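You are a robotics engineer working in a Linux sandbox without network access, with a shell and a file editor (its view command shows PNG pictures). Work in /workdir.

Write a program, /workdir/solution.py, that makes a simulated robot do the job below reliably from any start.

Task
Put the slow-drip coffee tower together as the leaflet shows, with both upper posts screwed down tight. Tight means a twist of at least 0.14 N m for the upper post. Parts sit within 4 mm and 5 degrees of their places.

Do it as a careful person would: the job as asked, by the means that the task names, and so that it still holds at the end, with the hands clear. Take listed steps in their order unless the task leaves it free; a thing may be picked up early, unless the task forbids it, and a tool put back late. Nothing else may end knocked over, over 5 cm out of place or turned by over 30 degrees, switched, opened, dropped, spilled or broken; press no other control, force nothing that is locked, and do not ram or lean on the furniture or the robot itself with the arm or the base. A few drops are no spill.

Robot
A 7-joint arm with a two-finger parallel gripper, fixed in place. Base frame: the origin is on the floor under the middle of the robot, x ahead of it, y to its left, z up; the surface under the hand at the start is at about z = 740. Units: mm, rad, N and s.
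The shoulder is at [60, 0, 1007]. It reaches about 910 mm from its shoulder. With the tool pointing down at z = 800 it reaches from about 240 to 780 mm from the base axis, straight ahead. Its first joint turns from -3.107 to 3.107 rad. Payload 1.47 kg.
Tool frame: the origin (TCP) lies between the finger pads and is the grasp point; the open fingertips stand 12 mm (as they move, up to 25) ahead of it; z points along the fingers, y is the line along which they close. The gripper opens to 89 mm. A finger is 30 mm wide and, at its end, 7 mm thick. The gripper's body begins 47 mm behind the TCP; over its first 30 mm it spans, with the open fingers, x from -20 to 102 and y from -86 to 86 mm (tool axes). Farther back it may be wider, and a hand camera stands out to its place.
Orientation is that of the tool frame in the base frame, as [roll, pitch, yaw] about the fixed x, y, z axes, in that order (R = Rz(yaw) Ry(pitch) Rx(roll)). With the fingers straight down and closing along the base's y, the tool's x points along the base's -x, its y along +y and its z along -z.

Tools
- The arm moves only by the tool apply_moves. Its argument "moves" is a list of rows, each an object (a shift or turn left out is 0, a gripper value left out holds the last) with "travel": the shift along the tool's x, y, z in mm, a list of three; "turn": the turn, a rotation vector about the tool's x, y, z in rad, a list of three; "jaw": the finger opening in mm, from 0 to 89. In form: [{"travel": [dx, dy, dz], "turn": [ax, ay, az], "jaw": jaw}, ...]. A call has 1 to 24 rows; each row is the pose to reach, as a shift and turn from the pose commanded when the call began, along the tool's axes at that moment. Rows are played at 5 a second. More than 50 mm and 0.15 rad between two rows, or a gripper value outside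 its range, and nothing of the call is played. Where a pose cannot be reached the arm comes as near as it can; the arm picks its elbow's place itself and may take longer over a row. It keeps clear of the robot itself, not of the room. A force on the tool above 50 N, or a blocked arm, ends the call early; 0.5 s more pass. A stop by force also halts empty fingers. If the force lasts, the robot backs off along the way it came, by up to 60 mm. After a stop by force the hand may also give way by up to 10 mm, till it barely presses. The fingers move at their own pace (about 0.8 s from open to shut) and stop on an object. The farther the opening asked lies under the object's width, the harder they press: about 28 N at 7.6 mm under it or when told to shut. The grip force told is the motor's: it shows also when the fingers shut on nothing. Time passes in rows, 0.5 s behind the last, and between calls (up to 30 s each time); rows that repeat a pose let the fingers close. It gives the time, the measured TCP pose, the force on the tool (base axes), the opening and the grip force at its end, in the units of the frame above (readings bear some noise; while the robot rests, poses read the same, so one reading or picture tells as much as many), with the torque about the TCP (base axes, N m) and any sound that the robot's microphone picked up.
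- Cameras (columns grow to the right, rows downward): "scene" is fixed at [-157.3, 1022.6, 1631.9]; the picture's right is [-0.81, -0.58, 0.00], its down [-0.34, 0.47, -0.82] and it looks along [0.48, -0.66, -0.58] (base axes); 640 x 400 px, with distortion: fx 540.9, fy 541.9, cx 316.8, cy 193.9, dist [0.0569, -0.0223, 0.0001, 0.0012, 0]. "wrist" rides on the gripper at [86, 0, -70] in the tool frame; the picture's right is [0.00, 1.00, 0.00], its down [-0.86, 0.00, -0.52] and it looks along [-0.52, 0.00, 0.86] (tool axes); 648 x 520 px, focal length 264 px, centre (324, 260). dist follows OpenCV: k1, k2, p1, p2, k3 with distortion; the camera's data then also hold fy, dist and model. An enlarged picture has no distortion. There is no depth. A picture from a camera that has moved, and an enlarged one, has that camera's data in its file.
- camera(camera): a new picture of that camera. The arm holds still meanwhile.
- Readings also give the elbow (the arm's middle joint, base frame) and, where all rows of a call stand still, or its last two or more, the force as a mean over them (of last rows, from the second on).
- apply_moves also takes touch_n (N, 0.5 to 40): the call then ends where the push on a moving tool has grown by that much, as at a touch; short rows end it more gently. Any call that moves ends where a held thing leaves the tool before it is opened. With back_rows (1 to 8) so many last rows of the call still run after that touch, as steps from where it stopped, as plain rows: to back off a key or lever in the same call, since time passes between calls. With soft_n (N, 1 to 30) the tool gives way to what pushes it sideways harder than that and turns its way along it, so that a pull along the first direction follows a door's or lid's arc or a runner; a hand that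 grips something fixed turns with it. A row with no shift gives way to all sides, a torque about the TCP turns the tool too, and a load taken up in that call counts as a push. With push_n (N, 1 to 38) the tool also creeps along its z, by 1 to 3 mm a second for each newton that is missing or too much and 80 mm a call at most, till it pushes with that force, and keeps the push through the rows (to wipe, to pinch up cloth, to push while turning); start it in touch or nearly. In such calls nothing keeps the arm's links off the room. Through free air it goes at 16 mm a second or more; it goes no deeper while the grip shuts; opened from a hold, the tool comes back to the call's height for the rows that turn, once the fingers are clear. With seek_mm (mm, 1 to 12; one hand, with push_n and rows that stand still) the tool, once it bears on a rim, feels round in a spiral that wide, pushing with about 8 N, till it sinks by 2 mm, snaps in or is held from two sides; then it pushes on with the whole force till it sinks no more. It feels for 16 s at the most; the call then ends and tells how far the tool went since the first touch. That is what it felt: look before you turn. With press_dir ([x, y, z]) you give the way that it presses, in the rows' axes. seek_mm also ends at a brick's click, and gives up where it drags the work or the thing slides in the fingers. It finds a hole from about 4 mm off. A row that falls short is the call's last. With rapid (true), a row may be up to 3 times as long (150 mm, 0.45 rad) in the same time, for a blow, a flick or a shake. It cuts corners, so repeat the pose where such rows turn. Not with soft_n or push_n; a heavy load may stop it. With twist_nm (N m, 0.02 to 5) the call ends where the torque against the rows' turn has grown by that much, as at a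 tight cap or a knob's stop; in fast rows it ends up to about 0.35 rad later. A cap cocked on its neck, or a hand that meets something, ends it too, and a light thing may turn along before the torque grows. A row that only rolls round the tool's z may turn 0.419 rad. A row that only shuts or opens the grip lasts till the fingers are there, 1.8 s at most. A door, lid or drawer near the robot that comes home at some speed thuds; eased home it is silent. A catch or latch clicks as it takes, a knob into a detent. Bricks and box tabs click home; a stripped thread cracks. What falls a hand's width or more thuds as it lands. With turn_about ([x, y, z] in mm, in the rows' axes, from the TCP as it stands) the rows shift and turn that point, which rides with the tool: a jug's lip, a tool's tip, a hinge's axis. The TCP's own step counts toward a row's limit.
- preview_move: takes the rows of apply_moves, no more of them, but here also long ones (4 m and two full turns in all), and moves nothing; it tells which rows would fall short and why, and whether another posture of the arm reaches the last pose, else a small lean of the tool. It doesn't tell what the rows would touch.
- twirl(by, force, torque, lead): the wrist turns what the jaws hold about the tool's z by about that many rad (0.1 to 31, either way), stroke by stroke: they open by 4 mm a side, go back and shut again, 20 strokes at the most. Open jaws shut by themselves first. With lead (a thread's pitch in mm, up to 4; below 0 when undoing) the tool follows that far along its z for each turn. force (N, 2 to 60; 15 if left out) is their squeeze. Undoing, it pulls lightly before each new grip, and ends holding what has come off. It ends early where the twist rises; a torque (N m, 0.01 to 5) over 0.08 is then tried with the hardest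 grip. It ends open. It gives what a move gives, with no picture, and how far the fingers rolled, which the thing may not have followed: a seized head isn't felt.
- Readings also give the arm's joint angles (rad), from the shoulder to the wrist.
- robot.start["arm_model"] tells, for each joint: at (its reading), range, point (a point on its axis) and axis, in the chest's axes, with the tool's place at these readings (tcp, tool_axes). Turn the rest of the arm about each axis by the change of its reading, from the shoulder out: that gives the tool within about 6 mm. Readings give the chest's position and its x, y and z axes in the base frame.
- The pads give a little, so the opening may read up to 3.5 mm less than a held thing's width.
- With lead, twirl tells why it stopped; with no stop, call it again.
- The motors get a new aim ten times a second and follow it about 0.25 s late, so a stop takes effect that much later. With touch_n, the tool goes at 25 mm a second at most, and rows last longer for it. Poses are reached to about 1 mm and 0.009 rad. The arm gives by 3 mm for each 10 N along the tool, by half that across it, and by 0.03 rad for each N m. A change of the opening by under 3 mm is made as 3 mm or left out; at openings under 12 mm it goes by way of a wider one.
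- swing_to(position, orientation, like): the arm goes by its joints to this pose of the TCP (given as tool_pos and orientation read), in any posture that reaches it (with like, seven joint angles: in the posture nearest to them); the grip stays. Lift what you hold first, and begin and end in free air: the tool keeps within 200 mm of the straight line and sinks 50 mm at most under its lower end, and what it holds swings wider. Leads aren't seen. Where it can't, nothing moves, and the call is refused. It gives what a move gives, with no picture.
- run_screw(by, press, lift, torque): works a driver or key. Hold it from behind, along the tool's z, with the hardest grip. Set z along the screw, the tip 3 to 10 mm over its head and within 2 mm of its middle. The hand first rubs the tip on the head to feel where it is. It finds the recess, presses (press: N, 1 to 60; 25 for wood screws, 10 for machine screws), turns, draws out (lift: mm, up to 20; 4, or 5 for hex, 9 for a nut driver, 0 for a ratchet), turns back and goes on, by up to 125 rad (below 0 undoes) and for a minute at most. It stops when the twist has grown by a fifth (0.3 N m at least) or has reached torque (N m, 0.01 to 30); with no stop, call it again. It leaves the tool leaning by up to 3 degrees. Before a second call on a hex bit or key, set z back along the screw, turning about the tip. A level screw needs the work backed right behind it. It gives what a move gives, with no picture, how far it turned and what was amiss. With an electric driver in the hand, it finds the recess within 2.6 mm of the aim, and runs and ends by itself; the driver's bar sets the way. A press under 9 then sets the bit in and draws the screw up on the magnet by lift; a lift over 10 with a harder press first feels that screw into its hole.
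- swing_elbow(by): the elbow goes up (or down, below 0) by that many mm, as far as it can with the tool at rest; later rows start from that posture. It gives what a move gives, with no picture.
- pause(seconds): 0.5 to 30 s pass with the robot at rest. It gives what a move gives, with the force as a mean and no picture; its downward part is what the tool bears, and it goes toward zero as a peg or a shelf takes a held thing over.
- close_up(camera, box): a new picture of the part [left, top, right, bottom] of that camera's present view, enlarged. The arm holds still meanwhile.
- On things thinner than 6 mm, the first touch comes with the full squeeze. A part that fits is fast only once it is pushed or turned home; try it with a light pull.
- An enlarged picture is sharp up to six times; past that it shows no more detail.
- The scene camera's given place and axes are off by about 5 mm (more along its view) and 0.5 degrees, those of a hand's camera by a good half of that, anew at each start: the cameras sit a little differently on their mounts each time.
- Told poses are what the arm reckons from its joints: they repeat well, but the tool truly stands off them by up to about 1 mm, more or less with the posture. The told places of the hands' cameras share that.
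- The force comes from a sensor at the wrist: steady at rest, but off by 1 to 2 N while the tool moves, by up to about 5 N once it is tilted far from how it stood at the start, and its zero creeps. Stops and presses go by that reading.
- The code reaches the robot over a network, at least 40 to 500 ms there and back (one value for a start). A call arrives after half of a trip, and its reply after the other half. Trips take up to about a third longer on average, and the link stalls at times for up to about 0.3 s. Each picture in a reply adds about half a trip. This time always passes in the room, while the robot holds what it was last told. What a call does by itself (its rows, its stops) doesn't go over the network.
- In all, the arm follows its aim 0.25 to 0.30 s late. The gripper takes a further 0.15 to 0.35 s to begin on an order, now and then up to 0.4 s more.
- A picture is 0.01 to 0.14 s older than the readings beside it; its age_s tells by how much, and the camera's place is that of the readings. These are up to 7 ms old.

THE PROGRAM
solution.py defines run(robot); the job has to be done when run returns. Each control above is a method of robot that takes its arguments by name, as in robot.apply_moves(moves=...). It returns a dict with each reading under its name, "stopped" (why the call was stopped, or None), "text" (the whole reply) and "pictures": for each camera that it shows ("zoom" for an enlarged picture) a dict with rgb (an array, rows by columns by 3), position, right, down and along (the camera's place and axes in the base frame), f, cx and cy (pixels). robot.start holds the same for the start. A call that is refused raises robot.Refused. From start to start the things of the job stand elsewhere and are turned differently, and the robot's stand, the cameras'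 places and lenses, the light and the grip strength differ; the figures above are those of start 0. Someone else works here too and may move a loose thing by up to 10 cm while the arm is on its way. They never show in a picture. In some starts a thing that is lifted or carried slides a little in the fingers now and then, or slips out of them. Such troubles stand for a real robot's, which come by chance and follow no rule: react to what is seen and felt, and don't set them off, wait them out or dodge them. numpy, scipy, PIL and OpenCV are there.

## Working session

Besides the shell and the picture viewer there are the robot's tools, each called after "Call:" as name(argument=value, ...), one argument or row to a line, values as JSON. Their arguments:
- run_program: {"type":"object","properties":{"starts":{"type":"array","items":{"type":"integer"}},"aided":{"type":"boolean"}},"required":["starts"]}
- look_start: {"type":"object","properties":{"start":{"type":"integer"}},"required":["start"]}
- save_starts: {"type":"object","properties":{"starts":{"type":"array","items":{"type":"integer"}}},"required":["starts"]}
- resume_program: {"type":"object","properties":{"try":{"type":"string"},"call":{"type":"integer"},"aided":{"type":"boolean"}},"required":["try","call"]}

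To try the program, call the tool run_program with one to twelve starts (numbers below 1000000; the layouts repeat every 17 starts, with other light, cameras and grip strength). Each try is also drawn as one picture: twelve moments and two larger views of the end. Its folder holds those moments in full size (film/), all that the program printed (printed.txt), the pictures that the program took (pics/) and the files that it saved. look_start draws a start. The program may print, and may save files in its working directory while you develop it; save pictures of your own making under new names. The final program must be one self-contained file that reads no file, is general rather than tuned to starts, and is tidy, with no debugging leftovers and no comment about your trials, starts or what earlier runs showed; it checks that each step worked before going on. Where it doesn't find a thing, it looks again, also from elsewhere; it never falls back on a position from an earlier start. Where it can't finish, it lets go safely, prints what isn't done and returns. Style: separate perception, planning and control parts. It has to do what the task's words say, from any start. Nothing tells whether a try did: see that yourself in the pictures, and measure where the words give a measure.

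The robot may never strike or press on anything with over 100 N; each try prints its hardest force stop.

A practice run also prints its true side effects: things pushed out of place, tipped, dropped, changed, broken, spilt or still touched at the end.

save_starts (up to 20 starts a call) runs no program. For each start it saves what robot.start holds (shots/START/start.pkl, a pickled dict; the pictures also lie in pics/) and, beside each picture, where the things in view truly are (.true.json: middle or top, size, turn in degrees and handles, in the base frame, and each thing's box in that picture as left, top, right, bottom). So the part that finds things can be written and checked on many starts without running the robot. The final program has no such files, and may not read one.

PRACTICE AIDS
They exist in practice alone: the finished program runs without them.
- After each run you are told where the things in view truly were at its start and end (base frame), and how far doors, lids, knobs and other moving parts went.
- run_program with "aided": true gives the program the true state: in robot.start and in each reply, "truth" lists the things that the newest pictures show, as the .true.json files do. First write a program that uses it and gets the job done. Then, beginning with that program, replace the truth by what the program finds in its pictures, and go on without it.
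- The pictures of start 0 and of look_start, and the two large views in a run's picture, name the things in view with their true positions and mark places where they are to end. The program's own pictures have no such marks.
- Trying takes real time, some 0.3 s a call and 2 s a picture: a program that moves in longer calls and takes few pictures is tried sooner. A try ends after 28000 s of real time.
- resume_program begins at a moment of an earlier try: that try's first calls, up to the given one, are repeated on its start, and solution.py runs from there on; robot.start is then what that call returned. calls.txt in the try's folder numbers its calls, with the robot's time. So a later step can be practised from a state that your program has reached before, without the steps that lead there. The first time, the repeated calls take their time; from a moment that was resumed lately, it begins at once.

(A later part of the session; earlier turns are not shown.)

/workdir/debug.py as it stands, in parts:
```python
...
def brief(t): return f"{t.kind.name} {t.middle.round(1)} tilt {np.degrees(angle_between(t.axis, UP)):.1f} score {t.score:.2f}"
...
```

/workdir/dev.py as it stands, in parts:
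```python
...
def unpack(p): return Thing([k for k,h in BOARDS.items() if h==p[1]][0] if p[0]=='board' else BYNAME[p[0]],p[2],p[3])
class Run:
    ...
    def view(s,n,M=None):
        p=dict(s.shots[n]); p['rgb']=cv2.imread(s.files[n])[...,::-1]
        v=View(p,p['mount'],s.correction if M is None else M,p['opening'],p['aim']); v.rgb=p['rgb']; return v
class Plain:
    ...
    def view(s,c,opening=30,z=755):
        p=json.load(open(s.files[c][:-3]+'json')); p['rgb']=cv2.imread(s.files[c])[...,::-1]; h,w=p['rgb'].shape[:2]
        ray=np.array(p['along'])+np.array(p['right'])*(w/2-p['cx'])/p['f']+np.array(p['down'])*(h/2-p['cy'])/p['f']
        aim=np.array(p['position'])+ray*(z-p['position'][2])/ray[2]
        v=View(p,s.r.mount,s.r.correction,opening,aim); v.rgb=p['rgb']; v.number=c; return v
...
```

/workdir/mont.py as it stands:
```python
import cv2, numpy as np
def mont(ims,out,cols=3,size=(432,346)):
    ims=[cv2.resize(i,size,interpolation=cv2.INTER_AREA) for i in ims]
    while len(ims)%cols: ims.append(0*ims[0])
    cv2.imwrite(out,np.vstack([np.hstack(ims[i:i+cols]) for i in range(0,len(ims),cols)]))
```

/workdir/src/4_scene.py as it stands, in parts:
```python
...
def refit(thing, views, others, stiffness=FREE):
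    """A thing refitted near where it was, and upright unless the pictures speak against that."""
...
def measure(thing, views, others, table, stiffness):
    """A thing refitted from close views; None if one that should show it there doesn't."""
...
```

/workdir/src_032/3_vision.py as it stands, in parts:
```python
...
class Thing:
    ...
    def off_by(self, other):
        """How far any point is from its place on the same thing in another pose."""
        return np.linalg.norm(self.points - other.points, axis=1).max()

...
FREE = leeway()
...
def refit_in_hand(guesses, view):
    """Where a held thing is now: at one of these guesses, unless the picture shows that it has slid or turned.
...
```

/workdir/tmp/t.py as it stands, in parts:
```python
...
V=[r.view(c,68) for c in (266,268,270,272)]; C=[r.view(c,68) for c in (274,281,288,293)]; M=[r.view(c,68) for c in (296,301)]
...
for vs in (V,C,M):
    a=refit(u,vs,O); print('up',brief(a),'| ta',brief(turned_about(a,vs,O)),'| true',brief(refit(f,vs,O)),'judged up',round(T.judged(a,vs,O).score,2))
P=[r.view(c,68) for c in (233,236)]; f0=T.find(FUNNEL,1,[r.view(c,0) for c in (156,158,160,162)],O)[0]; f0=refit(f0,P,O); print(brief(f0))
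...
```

```bash
cd /workdir && diff -r src_032 src
```

```text
diff -r src_032/1_geometry.py src/1_geometry.py
208c208
<     """A rigid union of solids."""
---
>     """A rigid union of solids; edges within the telltale radius count for more, as they show which way up it is."""
210,211c210,211
<     def __init__(self, *solids, step=3.0):
<         self.solids = solids
---
>     def __init__(self, *solids, step=3.0, telltale=0.0):
>         self.solids, self.telltale = solids, telltale
235a236
>         weights[np.hypot(points[:, 0], points[:, 1]) < self.telltale] *= 3
diff -r src_032/2_kit.py src/2_kit.py
32,33c32,33
< def lathe(*profile, clear=False):
<     return Shape(Lathe(profile, clear=clear), step=2.0)
---
> def lathe(*profile, clear=False, telltale=0.0):
>     return Shape(Lathe(profile, clear=clear), step=2.0, telltale=telltale)
79c79
< FUNNEL = Kind("funnel", lathe((5, 0), (21, 0), (23, 2.5), (23, 7), (28, 7), (28, 18), (5, 4)),
---
> FUNNEL = Kind("funnel", lathe((5, 0), (21, 0), (23, 2.5), (23, 7), (28, 7), (28, 18), (5, 4), telltale=6.0),
diff -r src_032/4_scene.py src/4_scene.py
69c69
<     """The fit or, if the pictures bear that out better, a long thing slid along itself or a lying one end over end."""
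---
>     """The fit or, if the pictures bear that out better, a long thing slid along itself or a round one end over end."""
74,75c74,76
<         slides = spread(-0.5, 0.5, 1.5 / fit.kind.shape.radius)[:, None] * fit.kind.shape.radius * fit.axis
<         guesses = [fit.turned(rotation(np.pi * unit(np.cross(UP, fit.axis))))] * bool(abs(fit.axis[2]) < 0.7)
---
>         shape = fit.kind.shape
>         slides = spread(-shape.radius / 2, shape.radius / 2, 1.5)[:, None] * fit.axis
>         guesses = [fit.turned(rotation(np.pi * fit.frame[:3, 0]))] * bool(abs(fit.axis[2]) < 0.7 or shape.telltale)
80c81
< def turned_about(fit, views, others):
---
> def turned_about(fit, views, others, table):
87c88,89
<     return best_of([fit] + [refit(guess, views, others) for guess in guesses[:3]], fit, 0.06)
---
>     rivals = [refit(guess, views, others) for guess in guesses[:3]]
>     return best_of([fit] + [rival for rival in rivals if not table.is_sunk(rival, others)], fit, 0.06)
114c116
< def measure(thing, views, others, stiffness):
---
> def measure(thing, views, others, table, stiffness):
121c123
<         seen = turned_about(seen, views, others)
---
>         seen = turned_about(seen, views, others, table)
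297a300,308
>     def gaps(self, fit, others):
>         """How far each point of a fit is from the table, and from each of the other things."""
>         heights = fit.points[:, 2] - self.height
>         return [np.where(self.top[plan_cells(fit.points)], heights, np.abs(heights)),
>                 *(other.distance(fit.points) for other in others)]
> 
>     def is_sunk(self, fit, others):
>         return any(np.mean(gap < -2.5) > 0.03 for gap in self.gaps(fit, others))
> 
305,310c316,317
<         heights = fit.points[:, 2] - self.height
<         gaps = [np.where(self.top[plan_cells(fit.points)], heights, np.abs(heights))]
<         gaps += [other.distance(fit.points) for other in others]
<         doubts = [sum(seen.mean() > 0.3 for seen in shown) < 2,
<                   fit.kind.round and min(gap.min() for gap in gaps) > 3,
<                   any(np.mean(gap < -2.5) > 0.03 for gap in gaps)]
---
>         doubts = [sum(seen.mean() > 0.3 for seen in shown) < 2, self.is_sunk(fit, others),
>                   fit.kind.round and np.min(self.gaps(fit, others)) > 3]
diff -r src_032/5_workplace.py src/5_workplace.py
168c168
<             seen = turned_about(refit(part, close_views, others), close_views, others)
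---
>             seen = turned_about(refit(part, close_views, others), close_views, others, self.table)
diff -r src_032/8_job.py src/8_job.py
109c109
<         seen = measure(thing, views, others, stiffness)
---
>         seen = measure(thing, views, others, self.place.table, stiffness)
311,312c311,313
<         self.go(shifted(self.hold.tool_for(frame, stance.tool), LIFT * UP))
<         if self.check_hold():
---
>         home = self.hold.tool_for(frame, stance.tool)
>         self.go(shifted(home, LIFT * UP))
>         if self.check_hold() and angle_between(self.hold.tool_for(frame, home)[:3, 2], home[:3, 2]) > 0.08:
```

```bash
cd /workdir && sed -n 1,150p src/4_scene.py && cat dev.py
```

```text
# ======================================================================================
# Perception: finding things on the table
# ======================================================================================

NOMINAL_TABLE = 740.0
NEIGHBOURS_HEIGHT = 125.0               # furniture beside the table is taken to rise so far above it
LEAFLET_SLOPE, LEAFLET_HEIGHT = 1.5, 260.0
CLOSE_REACHES = (4, 3, 2, 1, 0.7)
PLAN_CELL = 4.5
FLOOR_PLAN = PLAN_CELL * lattice(np.arange(-20, 240), np.arange(-170, 220), [0.0]).reshape(260, 390, 3)


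def plan_cells(points, fineness=1):
    """Indices into the floor plan, or into one whose cells are so many times finer."""
    whole = (fineness * ((points[..., :2] - FLOOR_PLAN[0, 0, :2]) / PLAN_CELL + 0.5)).astype(int)
    whole = np.clip(whole, 0, fineness * np.array(FLOOR_PLAN.shape[:2]) - 1)
    return whole[..., 0], whole[..., 1]


def disc(radius):
    return cv2.getStructuringElement(cv2.MORPH_ELLIPSE, (2 * round(radius) + 1,) * 2)


def all_round(tilt, step):
    """Rotations that tilt the z axis so far, in directions about a step apart."""
    count = max(1, int(np.ceil(2 * np.pi * np.sin(tilt) / step - 0.01)))
    return [axes_along(np.sin(tilt) * level(2 * np.pi * k / count) + np.cos(tilt) * UP) for k in range(count)]


def rolled_about(along):
    """The attitudes of a long thing that lies in about that direction."""
    angles = lattice(spread(-np.pi / 2, np.pi / 2, 0.2), spread(-0.06, 0.06, 0.06) - np.arcsin(along[2]),
                     spread(-0.04, 0.04, 0.04) + heading(along))
    return Rotation.from_euler("xyz", angles).as_matrix()


@cache
def attitudes_of(kind):
    """The ways in which a thing may lie, in groups, each with how likely it is."""
    if not kind.round:
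        return [([rotation(yaw * UP) for yaw in np.arange(0, np.pi, 0.04)], 1.0)]
    groups = {(0,): 1.0, (15, 30): 0.3, (45, 60, 75, 90, 105): 0.25, (125, 150, 180): 0.1}
    step = min(0.27, 8 / kind.shape.radius)
    return [([axes for tilt in np.radians(tilts) for axes in all_round(tilt, step)], odds)
            for tilts, odds in groups.items()]


def stood_up(thing, foot):
    """The thing set upright on the spot, with its foot at that height."""
    axes = np.eye(3) if thing.kind.round else rotation(heading(thing.frame[:3, 0]) * UP)
    offset = axes @ thing.kind.shape.middle
    return Thing(thing.kind, pose([*(thing.middle - offset)[:2], foot], axes))


def foreground(things, kind):
    """The things, but for the flat ones against which that kind stands out."""
    return [thing for thing in things if thing.kind not in BOARDS and (thing.kind is not BASE or kind is CYLINDER)]


def nearest_views(views, thing, others=()):
    """The four best of the views that show a good part of a thing."""
    views = [view for view in views if view.shows(thing.probes, others).mean() > 0.3]
    return sorted(views, key=lambda view: np.linalg.norm(view.aim - thing.middle))[:4]


def lengthwise(fit, views, others):
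    """The fit or, if the pictures bear that out better, a long thing slid along itself or a round one end over end."""
    if not fit.kind.round:
        slides = lattice(spread(-15, 15, 1.5), spread(-3, 3, 1.5), [0]) @ fit.frame[:3, :3].T
        guesses = [Thing(fit.kind, fit.frame @ pose(far * X)) for far in range(-120, 121, 30) if fit.kind.grips]
    else:
        shape = fit.kind.shape
        slides = spread(-shape.radius / 2, shape.radius / 2, 1.5)[:, None] * fit.axis
        guesses = [fit.turned(rotation(np.pi * fit.frame[:3, 0]))] * bool(abs(fit.axis[2]) < 0.7 or shape.telltale)
    rivals = [refine(sweep(guess, views, slides, others), views, FREE, others, CLOSE_REACHES) for guess in guesses]
    return best_of([fit] + rivals, fit, 0.03)


def turned_about(fit, views, others, table):
    """The fit or, if it leaves doubt and close views bear that out better, a round part in another attitude."""
    if fit.score > BEYOND_DOUBT or not fit.kind.round:
        return fit
    shifts = lattice(*3 * [spread(-12, 12, 2.4)])
    guesses = ranked(sweep(fit.turned(axes @ fit.frame[:3, :3].T), views, shifts)
                     for attitudes, _ in attitudes_of(fit.kind) for axes in attitudes)
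    rivals = [refit(guess, views, others) for guess in guesses[:3]]
    return best_of([fit] + [rival for rival in rivals if not table.is_sunk(rival, others)], fit, 0.06)


def refit(thing, views, others, stiffness=FREE):
    """A thing refitted near where it was, and upright unless the pictures speak against that."""
    stiffness = stiffness if thing.kind.grips else LEVEL
    seen = refine(thing, views, stiffness, others, CLOSE_REACHES)
    if seen.score < PLAINLY_FOUND:
        is_upright = thing.kind.round and thing.axis[2] > 0.99
        yaws = [0] if is_upright else np.array([0, -1, 1, -2, 2]) * (0.08 if stiffness is FREE else 0.025)
        shifts = lattice(*2 * [spread(-8, 8, 1.5)], [0])
        nearby = best_of([sweep(thing.turned(rotation(yaw * UP)), views, shifts, others) for yaw in yaws])
        seen = best_of([seen, refine(nearby, views, stiffness, others, CLOSE_REACHES[1:])], seen, 0.05)
    if stiffness is not FREE:
        return seen
    seen = lengthwise(seen, views, others)
    if seen.axis[2] < np.cos(0.12):
        return seen
    upright = refine(seen.turned(axes_along(seen.axis).T), views, STANDING, others, CLOSE_REACHES[-3:])
    return best_of([upright, seen], upright, 0.06)


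def bears_out(seen, thing):
    """Whether a fit is good enough; one that stays where the thing was needs less to go on."""
    return seen.score > FOUND * (0.75 if seen.off_by(thing) < 3.5 else 1)


def measure(thing, views, others, table, stiffness):
    """A thing refitted from close views; None if one that should show it there doesn't."""
    views = [view for view in views if view.outline(thing, 120, others)[2].sum() > 15]
    if not views:
        return None
    seen = refit(thing, views, others, stiffness)
    if stiffness is FREE:
        seen = turned_about(seen, views, others, table)
    scores = [refine(seen, [view], FIXED, others, (1,)).score for view in views]
    return seen if bears_out(seen, thing) and min(scores) > 0.5 * FOUND else None


def confirm(thing, views, others):
    """Refits a thing in place if these views show it well; tells whether it is still there."""
    views = nearest_views(views, thing, others)
    if len(views) < 2:
        return True
    seen = refit(thing, views, others)
    if not bears_out(seen, thing):
        return False
    thing.frame, thing.score = seen.frame, max(thing.score, seen.score)
    return True


def calibrate(base, views, felt_height=None):
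    """Finds how the camera sits on its mount, and the base's pose, from pictures of the base from all round."""
    base, correction, stiffness = Thing(base.kind, base.frame), np.eye(4), 1e-3 * np.eye(10)
    if felt_height:
        base.frame, stiffness[2, 2] = stood_up(base, felt_height).frame, 1e9
    for reach in (9, 6, 4, 3, 2, 1.5, 1, 1):
        rows = []
        for view in views:
            view.stand_at(view.told @ correction)
            points, tangents, weights = view.outline(base, 300)
            across, offsets, sure = view.offsets(points, tangents, reach)
import glob, pickle, json, time, sys, os
os.environ.setdefault('OPENBLAS_NUM_THREADS','1')
for _f in sorted(glob.glob('/workdir/src/[0-9]_*.py')): exec(compile(open(_f).read(),_f,'exec'))
from mont import mont
np.set_printoptions(precision=2,suppress=True,linewidth=170)
_a=np.arcsin(0.5172); MOUNT=pose([85.65,0,-70.35],np.c_[[0,1,0],[-np.cos(_a),0,-np.sin(_a)],[-np.sin(_a),0,np.cos(_a)]])
def mkview(p,M=np.eye(4),dist=400):
    v=View(p,MOUNT,M,p.get('opening',88.7),p['aim'] if 'aim' in p else np.array(p['position'])+dist*np.array(p['along'])); v.rgb=p['rgb']; return v
def load(s):
    V,T,S=pickle.load(open(f'/workdir/data/v{s}.pkl','rb')); return dict(V),T,S
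def geo(name):
    p=json.load(open(f'/workdir/geo/{name}.json')); p['rgb']=cv2.imread(f'/workdir/geo/{name}.png')[...,::-1]; return p
def overlay(view,things,scale=1,others=(),masked=True,dot=10):
    im=cv2.resize(view.rgb[...,::-1],None,fx=scale,fy=scale,interpolation=cv2.INTER_CUBIC)
    for t in things:
        P,_,w=view.outline(t,150 if t.kind.round else 300,others)
        for (u,v),ww in zip((view.project(P)+0.5)*scale-0.5,w): cv2.circle(im,(int(u*16),int(v*16)),dot,(0,255,0) if ww>.9 else (255,0,255),-1,cv2.LINE_AA,4)
    return im
def crop(view,thing,size=300,margin=1.25,**k):
    c=view.project(thing.middle); r=thing.kind.shape.radius*margin*view.focal/view.depth(thing.middle); s=size/2/r
    im=overlay(view,[thing],s,**k) if s<4 else overlay(view,[thing],4,**k); s=min(s,4)
    im=cv2.getRectSubPix(im,(int(2*r*s),)*2,tuple(float(x) for x in (c+.5)*s-.5)); return cv2.resize(im,(size,size))
KINDS={'tower base':BASE,'drip server':SERVER,'server funnel':FUNNEL,'grounds cylinder':CYLINDER,'drip spreader':SPREADER,'drip valve':VALVE,'water globe':GLOBE,'globe lid':LID,'post finial':FINIAL,'tower shelf':SHELF}
BYNAME={k.name:k for k in PARTS+(BASE,STAND)}
def unpack(p): return Thing([k for k,h in BOARDS.items() if h==p[1]][0] if p[0]=='board' else BYNAME[p[0]],p[2],p[3])
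class Run:
    def __init__(s,d,name='end'):
        s.d=d=glob.glob(f'/workdir/runs/*{d}')[-1]; s.__dict__.update(pickle.load(open(f'{d}/{name}.pkl','rb')))
        s.files=sorted((f for f in glob.glob(d+'/pics/*.png') if not os.path.basename(f).startswith('000')),key=lambda f:int(os.path.basename(f).split('_')[0]))
        t=Table.__new__(Table); t.__dict__.update(s.table); s.table=t
        if not hasattr(t,"ground"): t.ground=(cv2.dilate(np.uint8(t.top),disc(4))>0)&((t.surroundings<15)|(t.surroundings==NEIGHBOURS_HEIGHT))
        s.keys=[p[:3] for p in s.placed]; s.base=unpack(s.base); s.boards=[unpack(p) for p in s.boards]; s.loose=[unpack(p) for p in s.loose]; s.placed=[unpack(p[3]) for p in s.placed]
    def view(s,n,M=None):
        p=dict(s.shots[n]); p['rgb']=cv2.imread(s.files[n])[...,::-1]
        v=View(p,p['mount'],s.correction if M is None else M,p['opening'],p['aim']); v.rgb=p['rgb']; return v
class Plain:
    """views of a run without hooks, by call number; calibration from a hooked run of the same start"""
    def __init__(s,d,like):
        s.r=Run(like); s.d=d=f'/workdir/runs/{d}'
        files=sorted((f for f in glob.glob(d+'/pics/*.png') if not os.path.basename(f).startswith('000')),key=lambda f:int(os.path.basename(f).split('_')[0]))
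        s.calls=[int(l.split()[0]) for l in open(f'{d}/calls.txt') if l.split()[-1] in('close_up','camera')]; s.files=dict(zip(s.calls,files))
    def view(s,c,opening=30,z=755):
        p=json.load(open(s.files[c][:-3]+'json')); p['rgb']=cv2.imread(s.files[c])[...,::-1]; h,w=p['rgb'].shape[:2]
        ray=np.array(p['along'])+np.array(p['right'])*(w/2-p['cx'])/p['f']+np.array(p['down'])*(h/2-p['cy'])/p['f']
        aim=np.array(p['position'])+ray*(z-p['position'][2])/ray[2]
        v=View(p,s.r.mount,s.r.correction,opening,aim); v.rgb=p['rgb']; v.number=c; return v
    def place(s,xy,yaw,count):
        w=Workplace(); w.table=s.r.table; w.boards=s.r.boards; w.base=Thing(BASE,pose([*xy,s.r.base.frame[2,3]],rotation(np.radians(yaw)*UP)))
        for st in w.steps[:count]: w.placed[st]=Thing(st.kind,w.seat(st))
        return w
def brief(t): return f"{t.kind.name} {t.middle.round(1)} tilt {np.degrees(angle_between(t.axis, UP)):.1f} score {t.score:.2f}"
def wp(r,name=None):
    w=Workplace(); w.table=r.table; w.base=r.base; w.boards=r.boards; w.loose=r.loose
    for (k,a,h),t in zip(r.keys,r.placed): w.placed[[s for s in w.steps if (s.kind.name,s.along)==(k,a) and abs(s.height-h)<1][0]]=t
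    return w
class Clean:
    """views of a run without hooks, by call number; calibrates itself from the first pictures"""
    def __init__(s,d,height=740.0):
        s.d=d=f'/workdir/runs/{d}'
        files=sorted((f for f in glob.glob(d+'/pics/*.png') if not os.path.basename(f).startswith('000')),key=lambda f:int(os.path.basename(f).split('_')[0]))
        s.calls=[int(l.split()[0]) for l in open(f'{d}/calls.txt') if l.split()[-1] in('close_up','camera')]; s.files=dict(zip(s.calls,files)); s.correction=np.eye(4)
        wide=[s.view(c,88.7) for c in s.calls[:5]]; close=[s.view(c,88.7,780) for c in s.calls[5:12]]; s.table=T=Table(wide)
        if os.path.exists(d+'/cal.pkl'): f,s.correction,bs=pickle.load(open(d+'/cal.pkl','rb')); s.base=Thing(BASE,f); s.boards=[unpack(b) for b in bs]; [v.stand_at(v.told@s.correction) for v in wide]; T.height=height; T.trace(wide); return
        b=calibrate(T.find(BASE,1,wide,[])[0],close+wide)[0]; s.base,s.correction=calibrate(b,close+wide,height); T.height=height; T.trace(wide)
        s.boards=[T.board_under(sh,wide) for sh in T.find(SHELF,2,wide,[s.base])]
        pickle.dump((s.base.frame,s.correction,[('board',BOARDS[b.kind],b.frame,b.score) for b in s.boards]),open(d+'/cal.pkl','wb'))
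    def view(s,c,opening=30,z=755):
        p=json.load(open(s.files[c][:-3]+'json')); p['rgb']=cv2.imread(s.files[c])[...,::-1]; h,w=p['rgb'].shape[:2]
        ray=np.array(p['along'])+np.array(p['right'])*(w/2-p['cx'])/p['f']+np.array(p['down'])*(h/2-p['cy'])/p['f']
        aim=np.array(p['position'])+ray*(z-p['position'][2])/ray[2]
        v=View(p,MOUNT,s.correction,opening,aim); v.rgb=p['rgb']; v.number=c; return v
```

```bash
cd /workdir && sed -i 's/turned_about(a,vs,O)/turned_about(a,vs,O,T)/' tmp/t.py && cat > tmp/t2.py <<'E'
from dev import *
from multiprocessing import Pool
def work(d):
    r=Run(d); out=[]
    for f in r.fits:
        if f[2] is None or f[2][0]!='funnel': continue
        old=unpack(f[2]); V=[r.view(n) for n in f[1]]; O=[unpack(o) for o in f[3]]
        if not old.score: continue
        a=refit_in_hand(O,V[0]) if f[0]=='hand' else measure(old,V,O,r.table,FREE)
        if a is None: print(d,f[0],f[1],brief(old),'-> None', brief(refit(old,V,O))); continue
        out.append((f[0]=='hand',old.score,a.score,a.off_by(old)))
    return out
ds=[os.path.basename(d) for d in sorted(glob.glob('runs/030_*'))]
cv2.setNumThreads(1)
with Pool(2) as p: res=np.array(sum(p.map(work,ds,1),[]))
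for h in (0,1): x=res[res[:,0]==h]; print(len(x),x.min(0),x.mean(0),x.max(0))
E
export PYTHONPATH=.:$PYTHONPATH; time python3 tmp/t.py; time python3 tmp/t2.py; grep -n "fits" debug.py
```

```text
up funnel [468.4 439.7 752.5] tilt 0.0 score 0.72 | ta funnel [468.4 439.7 752.5] tilt 0.0 score 0.72 | true funnel [468.3 439.8 759.7] tilt 179.9 score 0.64 judged up 0.47
up funnel [468.3 439.9 752.3] tilt 0.0 score 0.70 | ta funnel [468.3 439.9 752.3] tilt 0.0 score 0.70 | true funnel [468.2 440.  759.6] tilt 179.3 score 0.64 judged up 0.46
up funnel [468.3 439.8 752.1] tilt 0.0 score 0.75 | ta funnel [468.3 439.8 752.1] tilt 0.0 score 0.75 | true funnel [468.4 439.8 759.2] tilt 179.7 score 0.73 judged up 0.48
funnel [469.2 441.3 759.2] tilt 179.7 score 0.69
(0.7538004951136804, np.float64(46.0))
247 funnel [ 683.8 -132.8  792.8] tilt 89.5 score 0.00 [-0. -0. -0.] [-0.  -0.2  0. ] 0.76
249 funnel [ 683.8 -133.   793.1] tilt 89.5 score 0.00 [-0. -0. -0.] [-0.  -0.2  0. ] 0.76
256 funnel [468.9 440.7 781.1] tilt 179.3 score 0.00 [-0. -0. -0.] [-0.  -0.2  0. ] 0.70
197 funnel [468.3  66.4 799. ] tilt 0.0 score 0.85 funnel [468.3  66.4 806. ] tilt 180.0 score 0.42
319 funnel [471.9 155.9 799. ] tilt 0.0 score 0.58 funnel [471.8 155.9 806. ] tilt 180.0 score 0.76
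030_start251 measure [46, 47] funnel [493.4 139.4 758.3] tilt 0.4 score 0.73 -> None funnel [492.5 138.7 758.9] tilt 0.0 score 0.46
20 [0.   0.83 0.83 0.  ] [0.   0.89 0.88 0.02] [0.   0.91 0.91 0.06]
41 [1.   0.73 0.31 0.01] [1.   0.81 0.81 0.27] [1.   0.86 0.86 9.89]
44:    pickle.dump(dict(truth=TRUTH, shots=SHOTS, fits=FITS, start={k: v for k, v in JOB[0].arm.robot.start.items() if k != "pictures"}, **state(), **more), open(name, "wb"))
real	0m11.594s
user	0m10.967s
sys	0m0.375s

real	0m11.892s
user	0m21.250s
sys	0m0.489s
```

```bash
cd /workdir && sed -n 1,60p debug.py | cut -c1-200 && cat src/3_vision.py
```

```text
# ---- development hooks
import pickle, time, traceback, os
np.set_printoptions(precision=2, suppress=True, linewidth=170)
LOG = open("log.txt", "w"); SHOTS = []; JOB = []; DEPTH = [0]; DUMPS = []
def log(*a):
    print(f"[{JOB[0].arm.time if JOB else 0:.0f} {time.process_time():.0f} c{CALLS[0]}]", *a, file=LOG, flush=True)
CALLS = [0]
def wrap(cls, name):
    def deco(f):
        orig = getattr(cls, name)
        setattr(cls, name, lambda *a, **k: f(orig, *a, **k))
    return deco
def gwrap(name):
    def deco(f):
        orig = globals()[name]
        globals()[name] = lambda *a, **k: f(orig, *a, **k)
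    return deco
@wrap(Job, "__init__")
def _(orig, self, robot):
    orig(self, robot); JOB.append(self)
@wrap(Arm, "note")
def _(orig, self, reply):
    self.time = reply["time_s"]; self.reply = reply; CALLS[0] += bool(JOB)
    st = reply["stopped"]
    extra = [l for l in reply["text"].split("\n") if l.split(":")[0] not in ("time_s", "tool_pos", "orientation", "wrist_force", "mean force", "moment", "opening", "finger_force", "joint angles", "elb
    extra = [l[:200] for l in extra if not l.startswith(("stopped in row", "truth", "stops so far"))]
    if JOB and (extra or (st and "by as much as was asked" not in st)): log("  NOTE:", st, extra, reply["wrist_force"], reply["tool_pos"], reply["opening"])
    return orig(self, reply)
@wrap(View, "__init__")
def _(orig, self, picture, mount, correction, opening, aim):
    orig(self, picture, mount, correction, opening, aim); self.number = len(SHOTS); CALLS[0] += 1
    j = JOB[0]
    SHOTS.append({**{k: v for k, v in picture.items() if k != "rgb"}, "mount": mount, "opening": opening, "aim": aim, "q": j.arm.joints, "hold": j.hold and (j.hold.kind.name, j.hold.frame)})
def brief(t): return f"{t.kind.name} {t.middle.round(1)} tilt {np.degrees(angle_between(t.axis, UP)):.1f} score {t.score:.2f}"
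def pack(t): return (t.kind.name, BOARDS.get(t.kind, 0), t.frame, t.score)
def state():
    j = JOB[0]; w = j.place
    return dict(correction=j.camera.correction, table={**w.table.__dict__, "refuted": []}, base=pack(w.base), boards=[pack(t) for t in w.boards], loose=[pack(t) for t in w.loose],
                placed=[(s.kind.name, s.along, s.height, pack(t)) for s, t in w.placed.items()], mount=j.camera.mount, tight=[s.along for s in j.tight])
FITS = []
def dump(name, **more):
    pickle.dump(dict(truth=TRUTH, shots=SHOTS, fits=FITS, start={k: v for k, v in JOB[0].arm.robot.start.items() if k != "pictures"}, **state(), **more), open(name, "wb"))
@wrap(Workplace, "review")
def _(orig, self, views, *more):
    n = len(DUMPS); DUMPS.append(n); dump(f"before{n}.pkl", views=[v.number for v in views]); known = self.things()
    orig(self, views, *more); log(f"review {n} views {views[0].number}-{views[-1].number} base", self.base.frame[:3, 3], "mount", JOB[0].camera.correction[:3, 3], "missing", [k.name for k in PARTS if 
    for t in self.things():
        if t not in known and t.kind not in BOARDS or n == 0: log("    new", brief(t))
    for t in known:
        if t not in self.things() and t.kind not in BOARDS: log("    gone", brief(t))
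    if n == 0: dump("survey.pkl")
    try:
        for t in truths(views).values():
            if t["name"].split()[-1] in [k.name for k in PARTS] and min(np.linalg.norm(o.middle - t["centre"]) for o in self.things()) > 5: log("    UNKNOWN", t["name"], t["centre"], t["yaw"], t["tilt
        if not JOB[0].pending():
            for t in truths(views).values(): log("    TRUE", t["name"], apply(inverse(self.base.frame), np.array(t["centre"])).round(1), t["tilt"])
    except Exception: log(traceback.format_exc(), str(TRUTH.get(views[0].number))[:300])
def truths(views):


# ======================================================================================
# Perception: pictures, and fitting shapes to them
# ======================================================================================

GLIMPSED, FOUND, PLAINLY_FOUND, BEYOND_DOUBT = 0.28, 0.40, 0.55, 0.62   # scores of a fit
OPPONENTS = np.float32([[0, 1.5, 0], [1, -1.5, -1], [0, 0, 1]]) / 2    # light to brightness, redness, blueness
COLOURS = {                                                             # the ranges of those three, beside the table's
    "wood": [(-0.55, 0.5), (-0.17, 0.2), (-0.15, 0.1)], "glass": [(-0.5, 0.5), (-0.3, 0.2), (-0.15, 0.12)],
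    "white": [(0.05, 2), (-0.45, -0.1), (0.13, 0.45)], "steel": [(-0.6, 2), (-0.45, -0.08), (0.14, 0.45)],
    "slate": [(-2, -0.45), (-0.42, -0.1), (0.18, 0.45)], "grounds": [(-1.5, -0.35), (-0.15, 0.08), (0.06, 0.26)],
    "walnut": [(-1.5, -0.3), (0.03, 0.33), (-0.08, 0.2)], "teal": [(-2, 0.3), (-2, -0.33), (0, 0.6)],
    "brass": [(-2, 2), (-0.4, 0.7), (-2, -0.2)]}


@dataclass(eq=False)
class Thing:
    """Something that has been found, with how well the pictures bore it out."""

    kind: Kind
    frame: np.ndarray
    score: float = 0.0

    @property
    def middle(self):
        return apply(self.frame, self.kind.shape.middle)

    @property
    def axis(self):
        return self.frame[:3, 2]

    @property
    def footing(self):
        """The spot under the middle, as high as the lowest point."""
        return np.r_[self.middle[:2], self.points[:, 2].min()]

    @property
    def is_faint(self):
        return self.score < (PLAINLY_FOUND if self.axis[2] > 0.99 else BEYOND_DOUBT)

    @property
    def points(self):
        return apply(self.frame, self.kind.shape.points)

    @property
    def probes(self):
        """A few points on the upper half."""
        points = self.points[::len(self.kind.shape.points) // 80]
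        return points[points[:, 2] >= np.median(points[:, 2])]

    @property
    def pieces(self):
        return [apply(self.frame, piece[::3]) for piece in self.kind.shape.pieces]

    def turned(self, turn):
        """The thing turned about its middle."""
        return Thing(self.kind, pose(self.middle, turn) @ shifted(self.frame, -self.middle))

    def distance(self, points):
        return self.kind.shape.distance(apply(inverse(self.frame), points))

    def off_by(self, other):
        """How far any point is from its place on the same thing in another pose."""
        return np.linalg.norm(self.points - other.points, axis=1).max()

    def looms_over(self, spot, reach):
        """Whether the thing is within reach of a spot, or of a slanting line of sight to it."""
        rises = np.array([0, 120, 240])
        return (self.distance(spot + rises[:, None] * UP) < reach + 0.3 * rises).any()

    def hides(self, points, eye, glass_too=False):
        local, eye = apply(inverse(self.frame), points), apply(inverse(self.frame), eye)
        shape, hidden = self.kind.shape, np.zeros(len(points), bool)
        rays, offsets = unit(eye - local), shape.middle - local
        passing = (np.linalg.norm(np.cross(offsets, rays), axis=1) < shape.radius) & (
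            (offsets * rays).sum(1) > -shape.radius)
        if passing.any():
            hidden[passing] = shape.hides(local[passing], eye, glass_too)
        return hidden


def ranked(things):
    return sorted(things, key=lambda thing: -thing.score)


def best_of(things, favourite=None, by=0.0):
    """The thing with the best score; a favourite has to be beaten by so much."""
    return max(things, key=lambda thing: thing.score + by * (thing is favourite))


def camera_pose(picture):
    left, _, right = np.linalg.svd(np.c_[picture["right"], picture["down"], picture["along"]])
    return pose(picture["position"], left @ right)


def sample(image, pixels):
    pixels = pixels.astype(np.float32)
    return cv2.remap(image, pixels[..., 0], pixels[..., 1], cv2.INTER_LINEAR, borderMode=cv2.BORDER_REPLICATE)


class Sight:
    """Where things fall in a picture of the hand camera, and which of them show."""

    def __init__(self, frame, focal, centre, size, tool, opening):
        self.focal, self.centre, self.size, self.tool, self.opening = focal, centre, size, tool, opening
        self.stand_at(frame)

    def stand_at(self, frame):
        self.frame, self.eye = frame, frame[:3, 3]
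        self.unmasked = np.ones(self.size[::-1], np.uint8)
        for block in finger_blocks(self.opening) + body_blocks(self.opening)[:2]:
            self.paint_out(self.unmasked, apply(self.tool, lattice(*zip(block.low - 0.8, block.high + 0.8))))

    def paint_out(self, image, points):
        cv2.fillConvexPoly(image, cv2.convexHull(self.project(points).astype(np.int32)), 0)

    def mask(self, thing):
        for piece in thing.pieces:
            self.paint_out(self.unmasked, thing.middle + 1.05 * (piece - thing.middle))

    def depth(self, points):
        return (points - self.eye) @ self.frame[:3, 2]

    def project(self, points):
        local = (points - self.eye) @ self.frame[:3, :3]
        return self.centre + self.focal * local[..., :2] / np.maximum(local[..., 2:], 5)

    def cells(self, pixels):
        """Row and column indices, kept inside the picture."""
        whole = np.clip(pixels + 0.5, 0, self.size - 1).astype(int)
        return whole[..., 1], whole[..., 0]

    def shows(self, points, others=()):
        pixels = self.project(points)
        shown = ((pixels > 4) & (pixels < self.size - 5)).all(-1) & (self.unmasked[self.cells(pixels)] > 0)
        for other in others:
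            shown[shown] = ~other.hides(points[shown], self.eye)
        return shown

    def outline(self, thing, count, others=()):
        """About so many points on the thing's edges that should show: points, tangents and weights."""
        shape = thing.kind.shape
        step = max(8 * shape.radius / count, 2.5 * self.depth(thing.middle) / self.focal)
        points, tangents, weights = shape.edges(apply(inverse(thing.frame), self.eye), step)
        points, tangents = apply(thing.frame, points), tangents @ thing.frame[:3, :3].T
        shown = self.shows(points, others)
        return points[shown], tangents[shown], weights[shown]


class View(Sight):
    """A picture from the hand camera; scale is its pixels per mm at the spot that it was aimed at."""

    def __init__(self, picture, mount, correction, opening, aim):
        self.told, self.aim, self.tints = camera_pose(picture), aim, {}
        self.light = cv2.GaussianBlur((picture["rgb"].astype(np.float32) + 20) ** 2, (0, 0), 0.8)
        super().__init__(self.told @ correction, picture["f"], np.array([picture["cx"], picture["cy"]]) - 0.5,
                         np.array(self.light.shape[1::-1]), self.told @ inverse(mount), opening)
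        self.scale = self.focal / self.depth(aim)

    @cached_property
    def tones(self):
        return np.log(self.light) @ OPPONENTS

    def tint(self, colour, table_tone):
        """How much each pixel looks like that colour, from 0 to 1; glass is greener than the wood round it."""
        if colour not in self.tints:
            tones, (low, high) = self.tones - table_tone, np.float32(COLOURS[colour]).T
            tint = np.clip(np.minimum(tones - low, high - tones) / np.float32([0.2, 0.06, 0.06]) + 0.5, 0, 1).min(2)
            if colour == "glass":
                round_about = cv2.GaussianBlur(tones[..., 1] * tint, (0, 0), 30 * self.scale)
                round_about /= cv2.GaussianBlur(tint, (0, 0), 30 * self.scale) + 1e-3
                tint *= np.clip((round_about - tones[..., 1]) / 0.06, 0, 1)
            self.tints = {colour: tint * self.unmasked}
        return self.tints[colour]

    @cached_property
    def grain(self):
        """The direction of the edges near each pixel as a complex number of twice its angle, up to 1 in size."""
        slope = (cv2.Sobel(self.tones, -1, 1, 0) + 1j * cv2.Sobel(self.tones, -1, 0, 1)) / 8
        moments = np.dstack([(slope ** 2).sum(2).real, (slope ** 2).sum(2).imag, (np.abs(slope) ** 2).sum(2)])
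        along, across, energy = cv2.split(cv2.GaussianBlur(moments, (0, 0), max(1.0, 0.9 * self.scale)))
        return -(along + 1j * across) / (energy + 0.0004 / max(1.0, self.scale)) * self.unmasked

    def offsets(self, points, tangents, reach):
        """Seeks an edge within reach of each point: the way across, how far off in mm, and how sure that is."""
        if not len(points):
            return np.zeros((0, 3)), np.zeros(0), np.zeros(0)
        across, pixels = unit(np.cross(tangents, points - self.eye)), self.project(points)
        along = unit(self.project(points + 0.1 * tangents) - pixels)
        normal = along[:, ::-1] * [1, -1]
        scale = ((self.project(points + 0.1 * across) - pixels) * normal).sum(1) / 0.1
        span = max(reach * np.median(np.abs(scale)), 2.0)
        steps = np.arange(-np.ceil(span) - 2, np.ceil(span) + 2.1, 0.5)
        line = pixels[:, None] + steps[:, None] * normal[:, None]
        light = sum(sample(self.light, line + beside * along[:, None]) for beside in (-2, 0, 2))
        tones = light / light.mean(1, keepdims=True) @ OPPONENTS
        slope, steps = np.linalg.norm(tones[:, 4:] - tones[:, :-4], axis=2), steps[3:-3]
        before, here, after = slope[:, :-2], slope[:, 1:-1], slope[:, 2:]
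        sure = here ** 2 / (here ** 2 + 0.04 ** 2) * ((here > before) & (here >= after))
        best = np.arange(len(points)), (sure * here ** 0.25 * np.exp(-2 * (steps / span) ** 2)).argmax(1)
        between = (before - after)[best] / np.minimum((before - 2 * here + after)[best], -1e-9)
        return across, (steps[best[1]] + 0.25 * np.clip(between, -1, 1)) / scale, sure[best]


def robust_step(slopes, offsets, weights, reach, stiffness, strain):
    """The change that best explains the offsets, against springs of the given stiffness and present strain."""
    change = np.zeros(len(strain))
    for _ in range(4):
        trust = weights / (1 + (3 * (offsets - slopes @ change) / reach) ** 2)
        change = np.linalg.solve((slopes.T * trust) @ slopes + stiffness,
                                 (slopes.T * trust) @ offsets - stiffness @ strain)
    return change


def leeway(shift=(20, 20, 20), turn=(0.5, 0.5, 0.5), axes=np.eye(3)):
    """The stiffness that holds a fit to its first guess, from how far it may shift and turn along these axes."""
    both = np.kron(np.eye(2), axes)
    return both @ np.diag(np.r_[shift, turn] ** -2.0) @ both.T


FREE = leeway()
STANDING = leeway(turn=(1e-4, 1e-4, 0.5))
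LEVEL = leeway((4, 4, 1), (1e-4, 1e-4, 0.02))
RESTING = leeway((20, 20, 0.2), (1e-4, 1e-4, 0.5))
NEARLY_FIXED = leeway((1.5, 1.5, 1.5), (1e-4, 1e-4, 1e-4))
FIXED = leeway((0.3, 0.3, 0.3), (1e-4, 1e-4, 1e-4))


def refine(guess, views, stiffness=FREE, others=(), reaches=(3, 2, 1.5, 1)):
    """Moves a thing until its edges lie on those in the pictures; its score is the share of them that then do."""
    thing = Thing(guess.kind, guess.frame)
    for reach in reaches:
        rows = []
        for view in views:
            points, tangents, weights = view.outline(thing, 120 if thing.kind.round else 200, others)
            across, offsets, sure = view.offsets(points, tangents, reach)
            blur = max(0.35, 0.7 * view.depth(thing.middle) / view.focal)
            rows.append((np.c_[across, np.cross(points - thing.middle, across)], offsets, sure, weights,
                         np.full(len(points), blur)))
        slopes, offsets, sure, weights, blur = map(np.concatenate, zip(*rows))
        strain = np.r_[thing.middle - guess.middle, turn_of(thing.frame @ inverse(guess.frame))]
        change = robust_step(slopes, offsets, 0.1 * sure * weights / blur ** 2, reach, stiffness, strain)
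        thing.frame = shifted(thing.turned(rotation(change[3:])).frame, change[:3])
        close = np.exp(-0.5 * ((offsets - slopes @ change) / blur) ** 2)
        thing.score = float((weights * sure * close).sum() / (weights.sum() + 10))
    return thing


def sweep(guess, views, shifts, others=(), tints=None):
    """Tries a thing at all these shifts and gives the best; tints are the views' maps of its colour."""
    total, weight = np.zeros(len(shifts)), 5.0
    inside = guess.points[::max(1, len(guess.kind.shape.points) // 30)]
    for index, view in enumerate(views):
        points, tangents, weights = view.outline(guess, 40, others)
        pixels = view.project(points)
        direction = unit(view.project(points + 0.1 * tangents) - pixels) @ [1, -1j]
        moves = (view.project(guess.middle + shifts) - view.project(guess.middle))[:, None]
        total += (view.grain[view.cells(pixels + moves)] @ (weights * direction ** 2).astype(np.complex64)).real
        if tints:
            total += 0.5 * weights.sum() * tints[index][view.cells(view.project(inside) + moves)].mean(1)
        weight += weights.sum()
    return Thing(guess.kind, shifted(guess.frame, shifts[total.argmax()]), total.max() / weight)


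def is_between_pads(thing, view):
    x, y, z = apply(inverse(view.tool), thing.points).T
    gripped = y[(np.abs(x) < 16) & (z < fingertip(view.opening) + 1)]
    return len(gripped) > 0 and np.ptp(gripped) > view.opening - 3


def refit_in_hand(guesses, view):
    """Where a held thing is now: at one of these guesses, unless the picture shows that it has slid or turned.

    The farther it would have gone, the more plainly the picture has to show that.
    """
    axes, grip = view.tool[:3, :3], view.tool[:3, 3] + fingertip(view.opening) / 2 * view.tool[:3, 2]
    ray = unit(view.aim - view.eye)
    sight_axes = np.c_[np.cross(axes[:, 1], ray), axes[:, 1], ray]
    snug = leeway((0.7, 0.5, 0.05), (0.005, 0.02, 0.005), sight_axes)
    easy = leeway((2, 0.7, 0.05), (0.02, 0.04, 0.02), sight_axes)
    loose = leeway((5, 0.5, 5), (0.005, 0.2, 0.005), axes)
    shifts = lattice(spread(-18, 18, 1.2), [0], spread(-2, 2, 2)) @ axes.T
    fits = [refine(guess, [view], stiffness, (), reaches)
            for guess, stiffness, reaches in product(guesses, (snug, easy), ((3, 2, 1, 0.7), (1, 0.7)))]
    held = best_of(fits, fits[0], 0.05)
    merits = {held: held.score}
    for pitches in (spread(-0.48, 0.48, 0.12 if held.kind.round else 0.04), 0.12 * np.r_[-13:-4, 5:14]):
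        frames = (pose(grip + slide * axes[:, 2], rotation(pitch * axes[:, 1])) @ shifted(fits[0].frame, -grip)
                  for pitch, slide in product(pitches, np.arange(-10, 26, 5)))
        swept = ranked(sweep(Thing(held.kind, frame), [view], shifts) for frame in frames)
        for guess in [held] + [guess for guess in swept if is_between_pads(guess, view)][:3]:
            slid = refine(guess, [view], loose, (), (3, 2, 1.5, 1, 0.7))
            merits[slid] = slid.score * is_between_pads(slid, view) - min(0.09 + 0.007 * slid.off_by(held), 0.3)
        best = max(merits, key=merits.get)
        if best.score > FOUND:
            break
    return best
```

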